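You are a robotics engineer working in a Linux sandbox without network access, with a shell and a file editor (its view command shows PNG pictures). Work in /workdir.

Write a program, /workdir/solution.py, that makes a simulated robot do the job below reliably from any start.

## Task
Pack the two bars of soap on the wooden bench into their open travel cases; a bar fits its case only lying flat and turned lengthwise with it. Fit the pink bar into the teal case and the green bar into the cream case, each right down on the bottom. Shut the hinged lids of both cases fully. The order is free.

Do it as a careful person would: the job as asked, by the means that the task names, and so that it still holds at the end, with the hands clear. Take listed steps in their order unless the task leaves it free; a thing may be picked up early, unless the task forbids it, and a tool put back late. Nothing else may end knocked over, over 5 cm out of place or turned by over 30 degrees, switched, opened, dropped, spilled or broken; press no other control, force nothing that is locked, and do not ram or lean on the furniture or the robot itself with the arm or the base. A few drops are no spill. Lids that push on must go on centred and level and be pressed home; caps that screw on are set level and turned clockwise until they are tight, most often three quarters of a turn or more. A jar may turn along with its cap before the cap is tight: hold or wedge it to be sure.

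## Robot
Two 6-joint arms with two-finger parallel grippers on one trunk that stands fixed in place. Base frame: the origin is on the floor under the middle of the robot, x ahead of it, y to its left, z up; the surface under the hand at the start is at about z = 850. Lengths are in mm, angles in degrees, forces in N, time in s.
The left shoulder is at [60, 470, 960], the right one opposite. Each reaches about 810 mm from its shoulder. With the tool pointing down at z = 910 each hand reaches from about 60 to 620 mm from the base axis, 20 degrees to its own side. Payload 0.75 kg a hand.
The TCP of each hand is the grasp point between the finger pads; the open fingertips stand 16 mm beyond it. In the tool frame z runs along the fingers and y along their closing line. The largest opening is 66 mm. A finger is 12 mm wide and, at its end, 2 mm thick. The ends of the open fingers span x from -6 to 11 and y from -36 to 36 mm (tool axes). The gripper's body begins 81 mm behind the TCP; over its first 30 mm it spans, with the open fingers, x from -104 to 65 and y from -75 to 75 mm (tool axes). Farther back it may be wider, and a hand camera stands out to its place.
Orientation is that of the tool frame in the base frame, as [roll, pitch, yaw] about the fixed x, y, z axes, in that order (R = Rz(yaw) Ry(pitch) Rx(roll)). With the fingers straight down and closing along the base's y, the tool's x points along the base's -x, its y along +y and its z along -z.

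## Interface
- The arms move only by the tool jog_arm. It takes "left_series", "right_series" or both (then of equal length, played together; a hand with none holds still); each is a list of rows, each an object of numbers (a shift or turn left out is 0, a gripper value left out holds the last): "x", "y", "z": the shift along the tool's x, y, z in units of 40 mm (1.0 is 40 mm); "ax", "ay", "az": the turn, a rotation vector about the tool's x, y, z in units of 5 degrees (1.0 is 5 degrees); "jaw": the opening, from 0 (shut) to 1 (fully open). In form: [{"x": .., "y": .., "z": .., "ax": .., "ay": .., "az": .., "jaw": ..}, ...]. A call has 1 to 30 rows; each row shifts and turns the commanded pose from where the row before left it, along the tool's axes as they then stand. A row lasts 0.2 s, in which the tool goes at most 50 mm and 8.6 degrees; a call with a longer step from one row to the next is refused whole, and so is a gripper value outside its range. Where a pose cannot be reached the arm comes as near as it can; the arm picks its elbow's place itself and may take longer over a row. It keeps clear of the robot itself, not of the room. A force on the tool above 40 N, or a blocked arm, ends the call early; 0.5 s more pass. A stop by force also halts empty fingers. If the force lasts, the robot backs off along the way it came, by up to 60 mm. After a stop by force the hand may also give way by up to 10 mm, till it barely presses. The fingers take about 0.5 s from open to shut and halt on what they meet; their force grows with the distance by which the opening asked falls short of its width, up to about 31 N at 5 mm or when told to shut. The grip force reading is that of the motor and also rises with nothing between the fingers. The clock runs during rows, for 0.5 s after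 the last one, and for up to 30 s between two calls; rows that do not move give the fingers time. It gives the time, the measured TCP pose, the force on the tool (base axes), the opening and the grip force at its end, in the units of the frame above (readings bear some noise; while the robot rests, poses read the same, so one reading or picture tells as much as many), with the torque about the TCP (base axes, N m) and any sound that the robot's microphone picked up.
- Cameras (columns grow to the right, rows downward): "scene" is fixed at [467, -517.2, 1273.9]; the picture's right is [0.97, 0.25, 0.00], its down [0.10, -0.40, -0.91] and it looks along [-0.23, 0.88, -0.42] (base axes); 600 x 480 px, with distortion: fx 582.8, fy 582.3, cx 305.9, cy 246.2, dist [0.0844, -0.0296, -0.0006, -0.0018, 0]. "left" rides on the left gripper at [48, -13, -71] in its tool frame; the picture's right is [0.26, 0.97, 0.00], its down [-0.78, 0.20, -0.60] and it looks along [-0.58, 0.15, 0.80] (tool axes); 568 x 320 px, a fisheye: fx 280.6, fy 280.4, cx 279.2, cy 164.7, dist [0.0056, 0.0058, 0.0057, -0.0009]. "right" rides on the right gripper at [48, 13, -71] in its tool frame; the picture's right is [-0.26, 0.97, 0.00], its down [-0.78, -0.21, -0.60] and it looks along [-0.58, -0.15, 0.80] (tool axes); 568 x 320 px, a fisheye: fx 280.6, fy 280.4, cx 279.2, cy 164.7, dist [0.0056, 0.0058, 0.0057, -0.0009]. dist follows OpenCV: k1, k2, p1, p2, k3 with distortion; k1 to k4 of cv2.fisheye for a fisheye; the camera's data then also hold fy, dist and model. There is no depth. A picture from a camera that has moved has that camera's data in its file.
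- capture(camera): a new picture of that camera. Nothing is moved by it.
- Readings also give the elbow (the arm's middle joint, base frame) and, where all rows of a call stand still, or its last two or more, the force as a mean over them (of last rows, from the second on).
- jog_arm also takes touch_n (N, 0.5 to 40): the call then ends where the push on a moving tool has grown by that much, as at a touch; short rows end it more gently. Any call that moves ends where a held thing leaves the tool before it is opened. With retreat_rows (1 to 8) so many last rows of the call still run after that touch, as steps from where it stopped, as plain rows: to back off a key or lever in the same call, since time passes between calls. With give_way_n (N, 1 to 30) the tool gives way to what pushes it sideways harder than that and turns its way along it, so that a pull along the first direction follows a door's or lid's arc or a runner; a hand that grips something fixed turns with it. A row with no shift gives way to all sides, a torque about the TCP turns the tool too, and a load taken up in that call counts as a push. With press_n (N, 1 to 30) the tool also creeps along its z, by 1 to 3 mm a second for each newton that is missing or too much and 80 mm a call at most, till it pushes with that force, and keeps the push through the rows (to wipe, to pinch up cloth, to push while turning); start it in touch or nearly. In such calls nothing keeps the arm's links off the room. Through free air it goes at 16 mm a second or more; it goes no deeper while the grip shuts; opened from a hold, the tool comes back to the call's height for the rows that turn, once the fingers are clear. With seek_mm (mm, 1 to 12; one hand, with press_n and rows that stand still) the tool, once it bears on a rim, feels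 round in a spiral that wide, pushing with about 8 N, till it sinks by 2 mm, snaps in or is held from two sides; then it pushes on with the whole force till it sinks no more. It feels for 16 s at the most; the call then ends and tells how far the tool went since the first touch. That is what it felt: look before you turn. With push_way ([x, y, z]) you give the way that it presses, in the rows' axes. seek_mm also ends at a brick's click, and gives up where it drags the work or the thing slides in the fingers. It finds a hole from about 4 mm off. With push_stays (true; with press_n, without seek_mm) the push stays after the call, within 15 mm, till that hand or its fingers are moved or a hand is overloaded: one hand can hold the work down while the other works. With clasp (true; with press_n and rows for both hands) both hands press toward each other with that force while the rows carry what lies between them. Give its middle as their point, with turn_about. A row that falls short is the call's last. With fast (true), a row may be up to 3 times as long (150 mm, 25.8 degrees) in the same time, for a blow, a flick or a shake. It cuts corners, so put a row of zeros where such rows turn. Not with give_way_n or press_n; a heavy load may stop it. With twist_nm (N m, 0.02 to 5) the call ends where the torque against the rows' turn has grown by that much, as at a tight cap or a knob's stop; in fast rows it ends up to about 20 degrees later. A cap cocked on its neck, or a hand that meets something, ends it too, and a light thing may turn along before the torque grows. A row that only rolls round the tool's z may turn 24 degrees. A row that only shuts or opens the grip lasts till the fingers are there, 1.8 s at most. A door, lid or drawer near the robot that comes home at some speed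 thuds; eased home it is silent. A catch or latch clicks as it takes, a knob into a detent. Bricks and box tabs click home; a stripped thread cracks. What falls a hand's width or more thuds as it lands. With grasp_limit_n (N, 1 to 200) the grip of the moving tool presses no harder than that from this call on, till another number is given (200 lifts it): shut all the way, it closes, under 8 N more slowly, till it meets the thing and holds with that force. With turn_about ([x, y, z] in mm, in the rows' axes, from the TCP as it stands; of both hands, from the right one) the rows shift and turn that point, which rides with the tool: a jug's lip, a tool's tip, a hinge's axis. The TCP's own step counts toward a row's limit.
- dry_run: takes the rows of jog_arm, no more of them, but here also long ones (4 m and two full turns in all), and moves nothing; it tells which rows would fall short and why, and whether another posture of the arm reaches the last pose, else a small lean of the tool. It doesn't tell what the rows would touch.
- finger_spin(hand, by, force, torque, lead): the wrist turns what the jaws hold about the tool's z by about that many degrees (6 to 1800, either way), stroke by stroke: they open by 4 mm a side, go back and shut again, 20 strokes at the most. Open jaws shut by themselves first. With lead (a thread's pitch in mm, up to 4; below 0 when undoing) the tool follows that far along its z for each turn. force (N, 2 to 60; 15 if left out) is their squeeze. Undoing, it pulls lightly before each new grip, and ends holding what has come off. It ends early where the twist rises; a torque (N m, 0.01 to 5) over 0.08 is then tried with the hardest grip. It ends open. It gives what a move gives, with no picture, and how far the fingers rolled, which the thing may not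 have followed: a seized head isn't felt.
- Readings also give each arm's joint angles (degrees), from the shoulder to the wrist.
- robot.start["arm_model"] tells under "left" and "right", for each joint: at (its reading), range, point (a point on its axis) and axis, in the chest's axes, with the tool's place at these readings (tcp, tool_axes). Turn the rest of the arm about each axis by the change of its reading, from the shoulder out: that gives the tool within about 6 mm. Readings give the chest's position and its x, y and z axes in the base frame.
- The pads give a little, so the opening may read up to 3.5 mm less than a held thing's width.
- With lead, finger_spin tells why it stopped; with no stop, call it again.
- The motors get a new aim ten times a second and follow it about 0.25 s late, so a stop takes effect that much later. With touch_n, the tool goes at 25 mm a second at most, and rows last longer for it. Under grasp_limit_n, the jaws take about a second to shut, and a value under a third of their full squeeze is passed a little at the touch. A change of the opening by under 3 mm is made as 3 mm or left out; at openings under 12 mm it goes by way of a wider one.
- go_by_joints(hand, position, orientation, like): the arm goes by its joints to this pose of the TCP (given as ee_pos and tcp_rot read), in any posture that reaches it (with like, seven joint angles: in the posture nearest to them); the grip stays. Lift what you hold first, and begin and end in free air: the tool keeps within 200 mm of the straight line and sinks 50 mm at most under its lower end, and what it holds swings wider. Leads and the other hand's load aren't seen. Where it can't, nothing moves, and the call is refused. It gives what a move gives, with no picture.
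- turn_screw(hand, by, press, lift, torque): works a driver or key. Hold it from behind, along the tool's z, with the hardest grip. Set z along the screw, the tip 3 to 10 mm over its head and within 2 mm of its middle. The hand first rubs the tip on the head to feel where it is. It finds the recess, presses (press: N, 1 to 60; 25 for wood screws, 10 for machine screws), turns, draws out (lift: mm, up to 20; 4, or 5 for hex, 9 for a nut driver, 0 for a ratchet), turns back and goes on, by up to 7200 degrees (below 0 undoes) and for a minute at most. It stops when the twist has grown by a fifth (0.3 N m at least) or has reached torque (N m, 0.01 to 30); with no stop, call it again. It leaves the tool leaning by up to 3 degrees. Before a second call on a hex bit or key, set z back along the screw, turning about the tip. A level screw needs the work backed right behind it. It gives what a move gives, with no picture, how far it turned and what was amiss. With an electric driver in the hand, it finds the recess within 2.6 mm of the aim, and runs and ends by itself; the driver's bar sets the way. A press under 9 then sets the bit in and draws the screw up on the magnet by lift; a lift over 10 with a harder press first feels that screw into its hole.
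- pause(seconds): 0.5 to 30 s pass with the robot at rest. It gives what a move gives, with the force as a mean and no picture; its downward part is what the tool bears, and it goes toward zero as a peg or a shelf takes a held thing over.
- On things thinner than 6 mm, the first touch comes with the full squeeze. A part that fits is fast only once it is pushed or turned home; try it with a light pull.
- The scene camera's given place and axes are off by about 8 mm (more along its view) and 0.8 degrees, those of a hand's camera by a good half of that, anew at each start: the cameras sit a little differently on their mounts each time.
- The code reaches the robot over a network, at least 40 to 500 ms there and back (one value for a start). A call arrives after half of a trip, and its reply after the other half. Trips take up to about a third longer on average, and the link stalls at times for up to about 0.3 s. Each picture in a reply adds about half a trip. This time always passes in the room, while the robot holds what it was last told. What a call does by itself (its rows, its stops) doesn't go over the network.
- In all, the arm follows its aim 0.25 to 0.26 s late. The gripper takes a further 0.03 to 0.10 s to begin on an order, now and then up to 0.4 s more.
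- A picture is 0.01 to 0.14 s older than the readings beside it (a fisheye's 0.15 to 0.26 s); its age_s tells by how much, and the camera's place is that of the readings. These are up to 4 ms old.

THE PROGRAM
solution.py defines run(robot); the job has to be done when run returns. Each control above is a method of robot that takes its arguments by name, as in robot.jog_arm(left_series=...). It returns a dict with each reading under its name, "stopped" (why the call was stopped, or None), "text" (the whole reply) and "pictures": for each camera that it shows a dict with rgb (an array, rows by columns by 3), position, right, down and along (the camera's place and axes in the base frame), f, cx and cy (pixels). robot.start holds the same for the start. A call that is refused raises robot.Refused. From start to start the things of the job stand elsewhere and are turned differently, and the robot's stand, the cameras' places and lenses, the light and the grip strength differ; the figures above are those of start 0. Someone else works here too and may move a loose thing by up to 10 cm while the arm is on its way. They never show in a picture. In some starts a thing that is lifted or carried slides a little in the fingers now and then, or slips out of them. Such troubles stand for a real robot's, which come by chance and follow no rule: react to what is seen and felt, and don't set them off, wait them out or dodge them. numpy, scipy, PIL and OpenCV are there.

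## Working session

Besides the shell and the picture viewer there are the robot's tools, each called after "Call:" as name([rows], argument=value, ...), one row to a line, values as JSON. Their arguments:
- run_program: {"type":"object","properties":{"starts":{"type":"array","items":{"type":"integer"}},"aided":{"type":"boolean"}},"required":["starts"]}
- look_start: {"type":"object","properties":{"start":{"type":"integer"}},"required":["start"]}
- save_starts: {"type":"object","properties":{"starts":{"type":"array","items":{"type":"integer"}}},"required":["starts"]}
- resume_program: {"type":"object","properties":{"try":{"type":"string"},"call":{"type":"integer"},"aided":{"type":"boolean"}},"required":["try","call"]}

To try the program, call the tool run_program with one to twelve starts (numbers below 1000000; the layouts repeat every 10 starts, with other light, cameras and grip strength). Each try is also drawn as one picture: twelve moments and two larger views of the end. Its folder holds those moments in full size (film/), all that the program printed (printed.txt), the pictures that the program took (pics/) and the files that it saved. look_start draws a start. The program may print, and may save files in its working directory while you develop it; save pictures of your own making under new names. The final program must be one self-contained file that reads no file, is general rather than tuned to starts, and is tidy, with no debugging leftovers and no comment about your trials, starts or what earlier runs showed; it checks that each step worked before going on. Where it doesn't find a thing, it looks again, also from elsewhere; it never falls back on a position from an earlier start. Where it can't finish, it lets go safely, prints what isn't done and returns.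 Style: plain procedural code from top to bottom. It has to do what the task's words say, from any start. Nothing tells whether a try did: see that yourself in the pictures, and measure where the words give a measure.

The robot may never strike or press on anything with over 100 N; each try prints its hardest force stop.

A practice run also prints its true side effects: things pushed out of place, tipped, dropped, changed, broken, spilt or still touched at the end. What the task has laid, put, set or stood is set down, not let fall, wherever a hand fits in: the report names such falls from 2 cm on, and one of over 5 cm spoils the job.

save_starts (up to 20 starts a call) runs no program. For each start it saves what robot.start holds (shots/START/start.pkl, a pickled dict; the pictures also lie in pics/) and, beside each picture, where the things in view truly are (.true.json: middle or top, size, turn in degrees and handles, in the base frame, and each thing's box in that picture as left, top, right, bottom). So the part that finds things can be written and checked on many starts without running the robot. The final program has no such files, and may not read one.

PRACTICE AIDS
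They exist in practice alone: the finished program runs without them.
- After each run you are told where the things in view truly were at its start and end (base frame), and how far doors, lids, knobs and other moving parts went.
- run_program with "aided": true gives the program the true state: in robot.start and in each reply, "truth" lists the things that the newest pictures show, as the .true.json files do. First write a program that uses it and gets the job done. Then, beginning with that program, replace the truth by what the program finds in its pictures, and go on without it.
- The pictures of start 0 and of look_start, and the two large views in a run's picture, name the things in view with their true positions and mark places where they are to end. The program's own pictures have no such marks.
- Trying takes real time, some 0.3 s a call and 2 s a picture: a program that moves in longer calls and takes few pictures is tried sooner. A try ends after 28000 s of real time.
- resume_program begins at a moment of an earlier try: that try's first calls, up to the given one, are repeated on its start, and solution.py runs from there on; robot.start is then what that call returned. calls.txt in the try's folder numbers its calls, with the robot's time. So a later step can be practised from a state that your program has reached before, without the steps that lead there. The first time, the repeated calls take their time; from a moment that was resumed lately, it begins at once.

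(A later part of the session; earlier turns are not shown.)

View /tmp/fa.png

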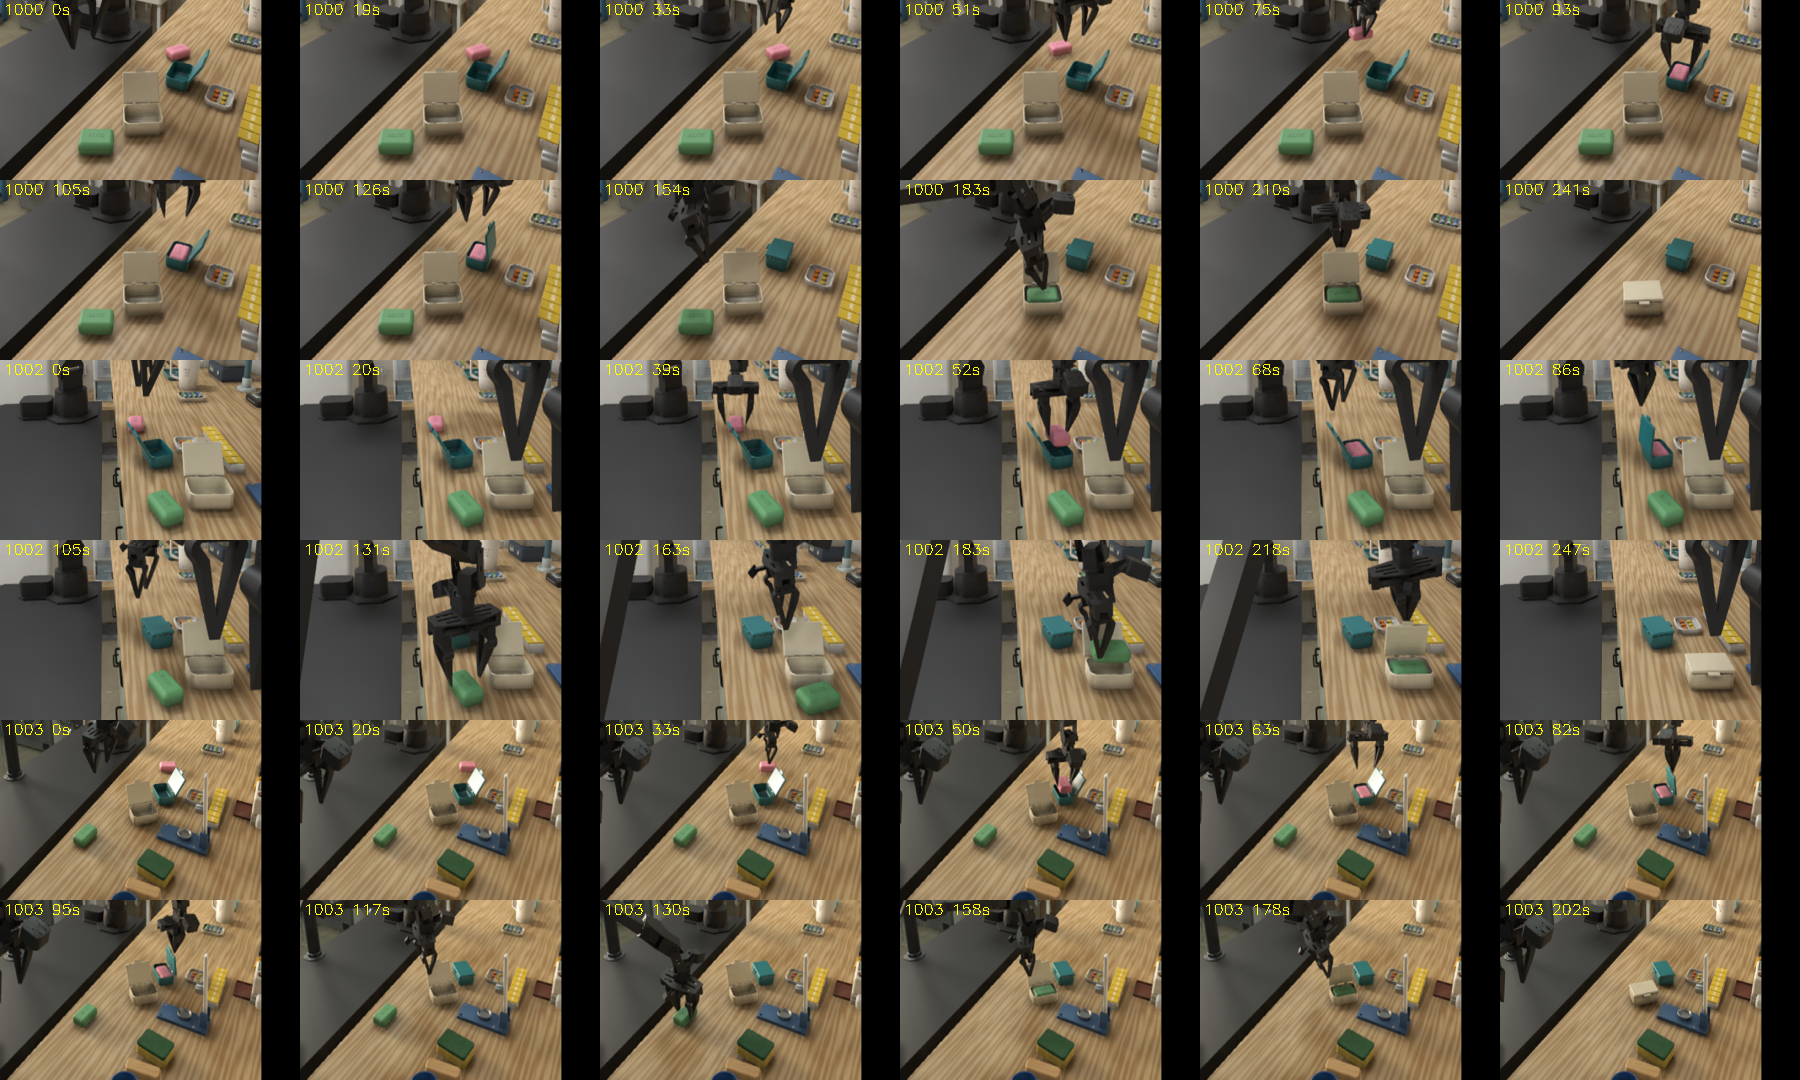

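View /tmp/fb.png

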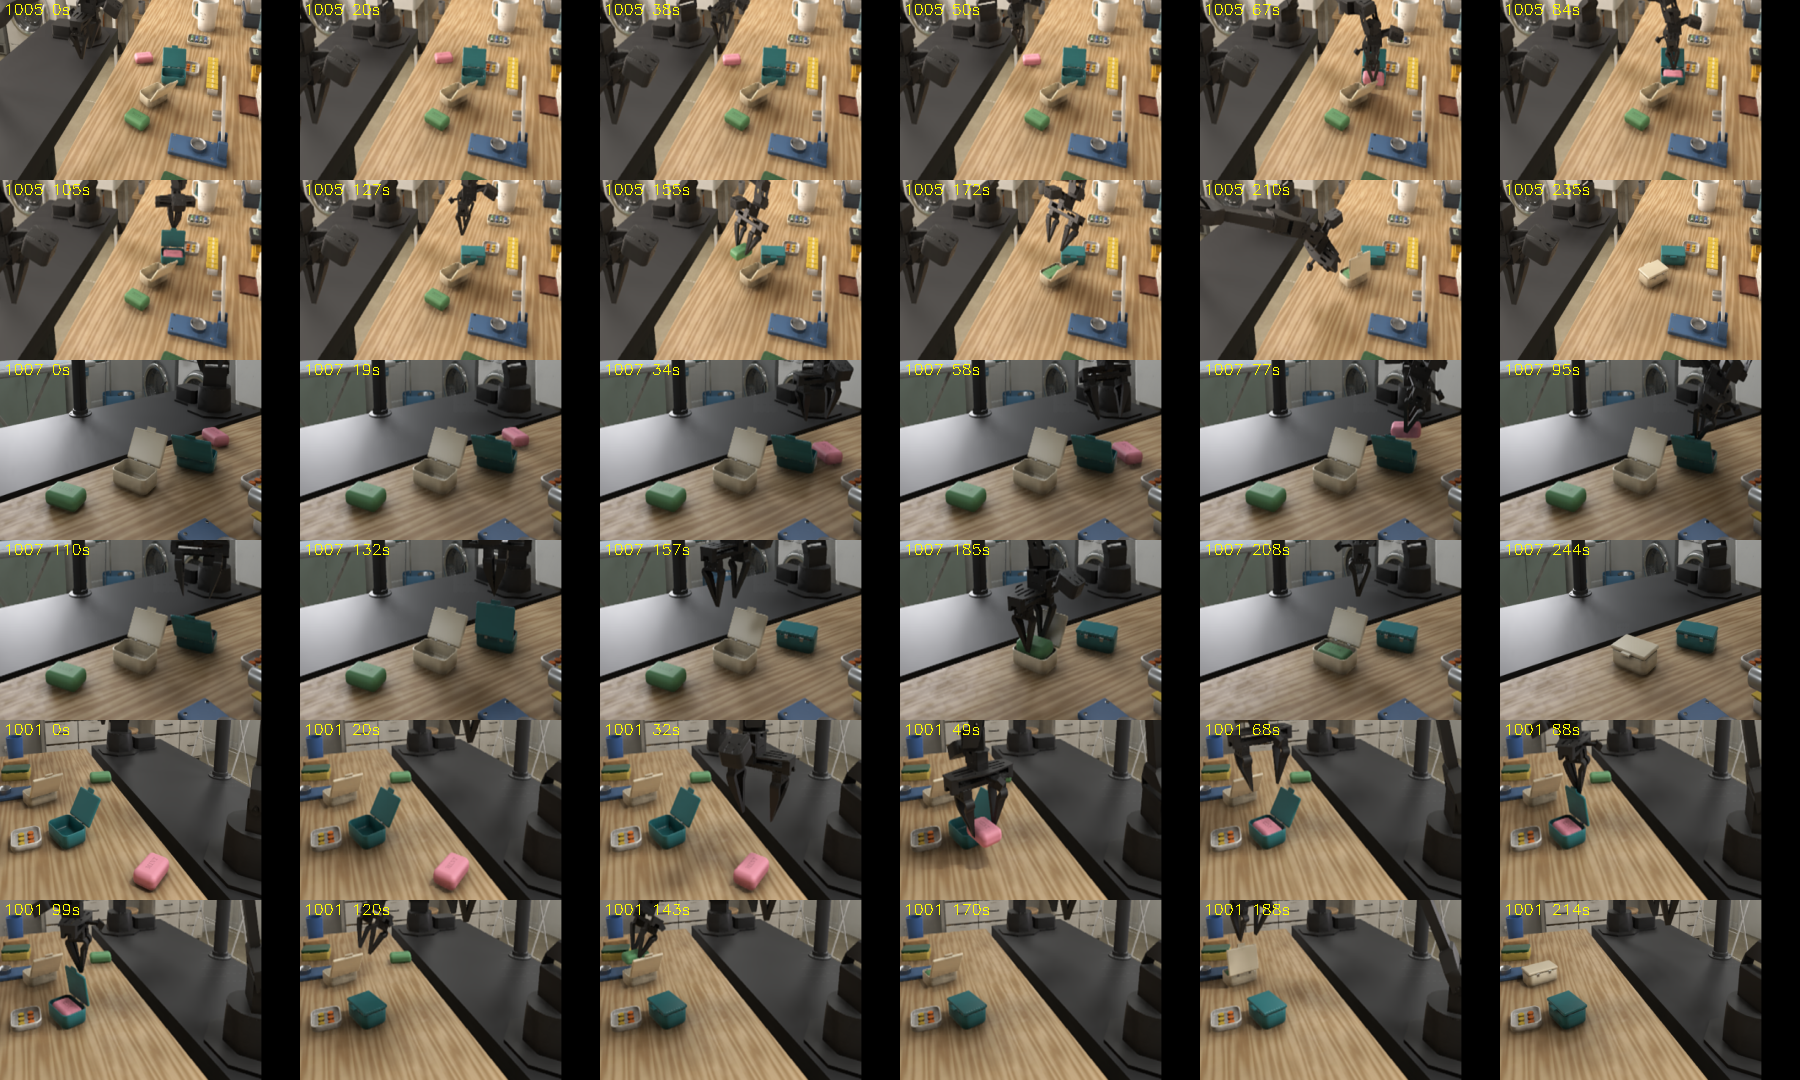

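View /tmp/fc.png

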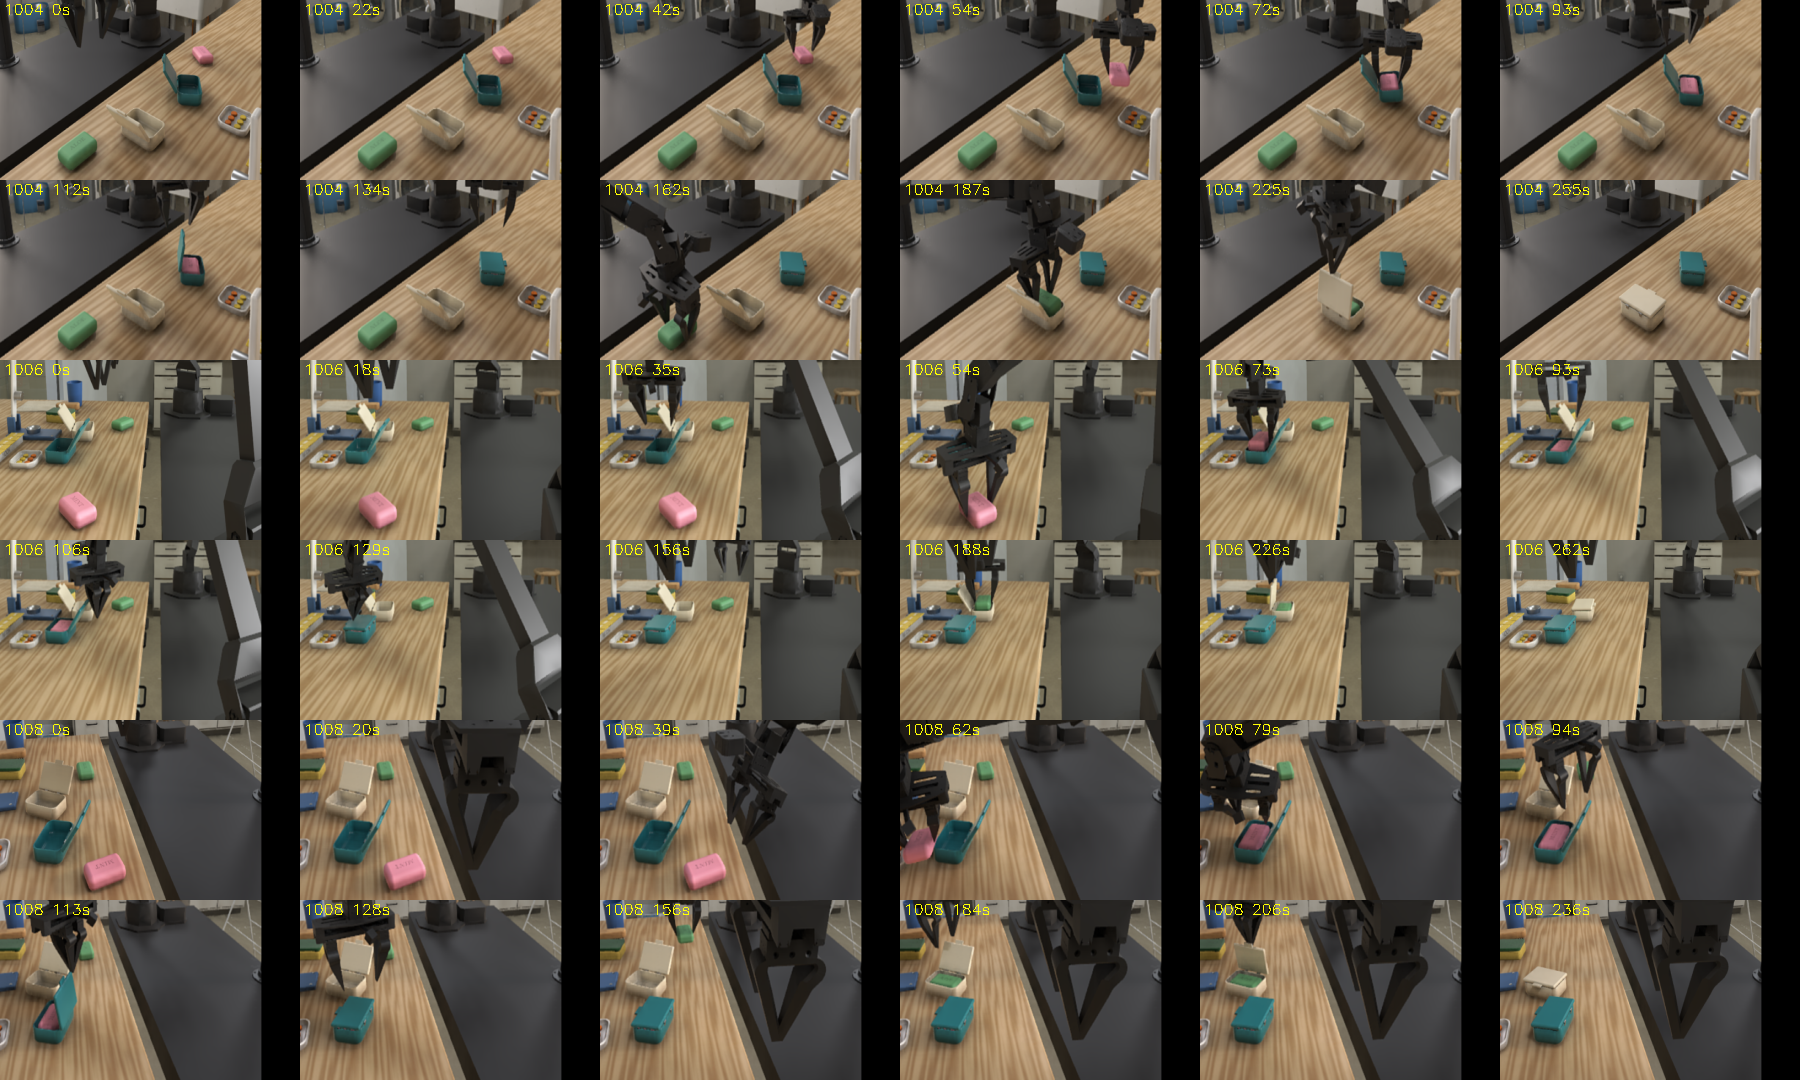

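```bash
cd /workdir && cat > hm.py <<'EOF'
import sys,glob,cv2,numpy as np
rows=[]
for d,a in (('024_start1000',3),('024_start1005',3),('024_start1007',3),('024_start1002',None)):
    fs=sorted(f for f in glob.glob(f'runs/{d}/pics/*.png') if '000_' not in f.split('/')[-1])
    if a is None: a=[i for i,f in enumerate(fs) if int(f.split('/')[-1][:3])>76][0]
    ims=[]
    for f in fs[a:a+12]:
        c=cv2.resize(cv2.imread(f),(300,169),interpolation=cv2.INTER_AREA); cv2.putText(c,d[-4:]+' '+f.split('/')[-1][:-4],(3,14),0,.5,(0,255,255),1); ims.append(c)
    rows+=[np.hstack(ims[:6]),np.hstack(ims[6:])]
cv2.imwrite('/tmp/h.png',np.vstack(rows))
EOF
python3 hm.py; sed -n 78,95p runs/024_start1002/calls.txt
```

```text
78 127.2 s capture
79 129.2 s jog_arm
80 129.3 s capture
81 131.3 s jog_arm
82 131.4 s capture
83 133.2 s jog_arm
84 134.6 s jog_arm
85 136.8 s jog_arm
86 136.9 s capture
87 142.7 s jog_arm
88 144.3 s jog_arm
89 145.1 s go_by_joints
90 147.5 s jog_arm
91 149.9 s jog_arm
92 150.0 s capture
93 153.3 s jog_arm
94 153.4 s capture
95 156.5 s jog_arm
```

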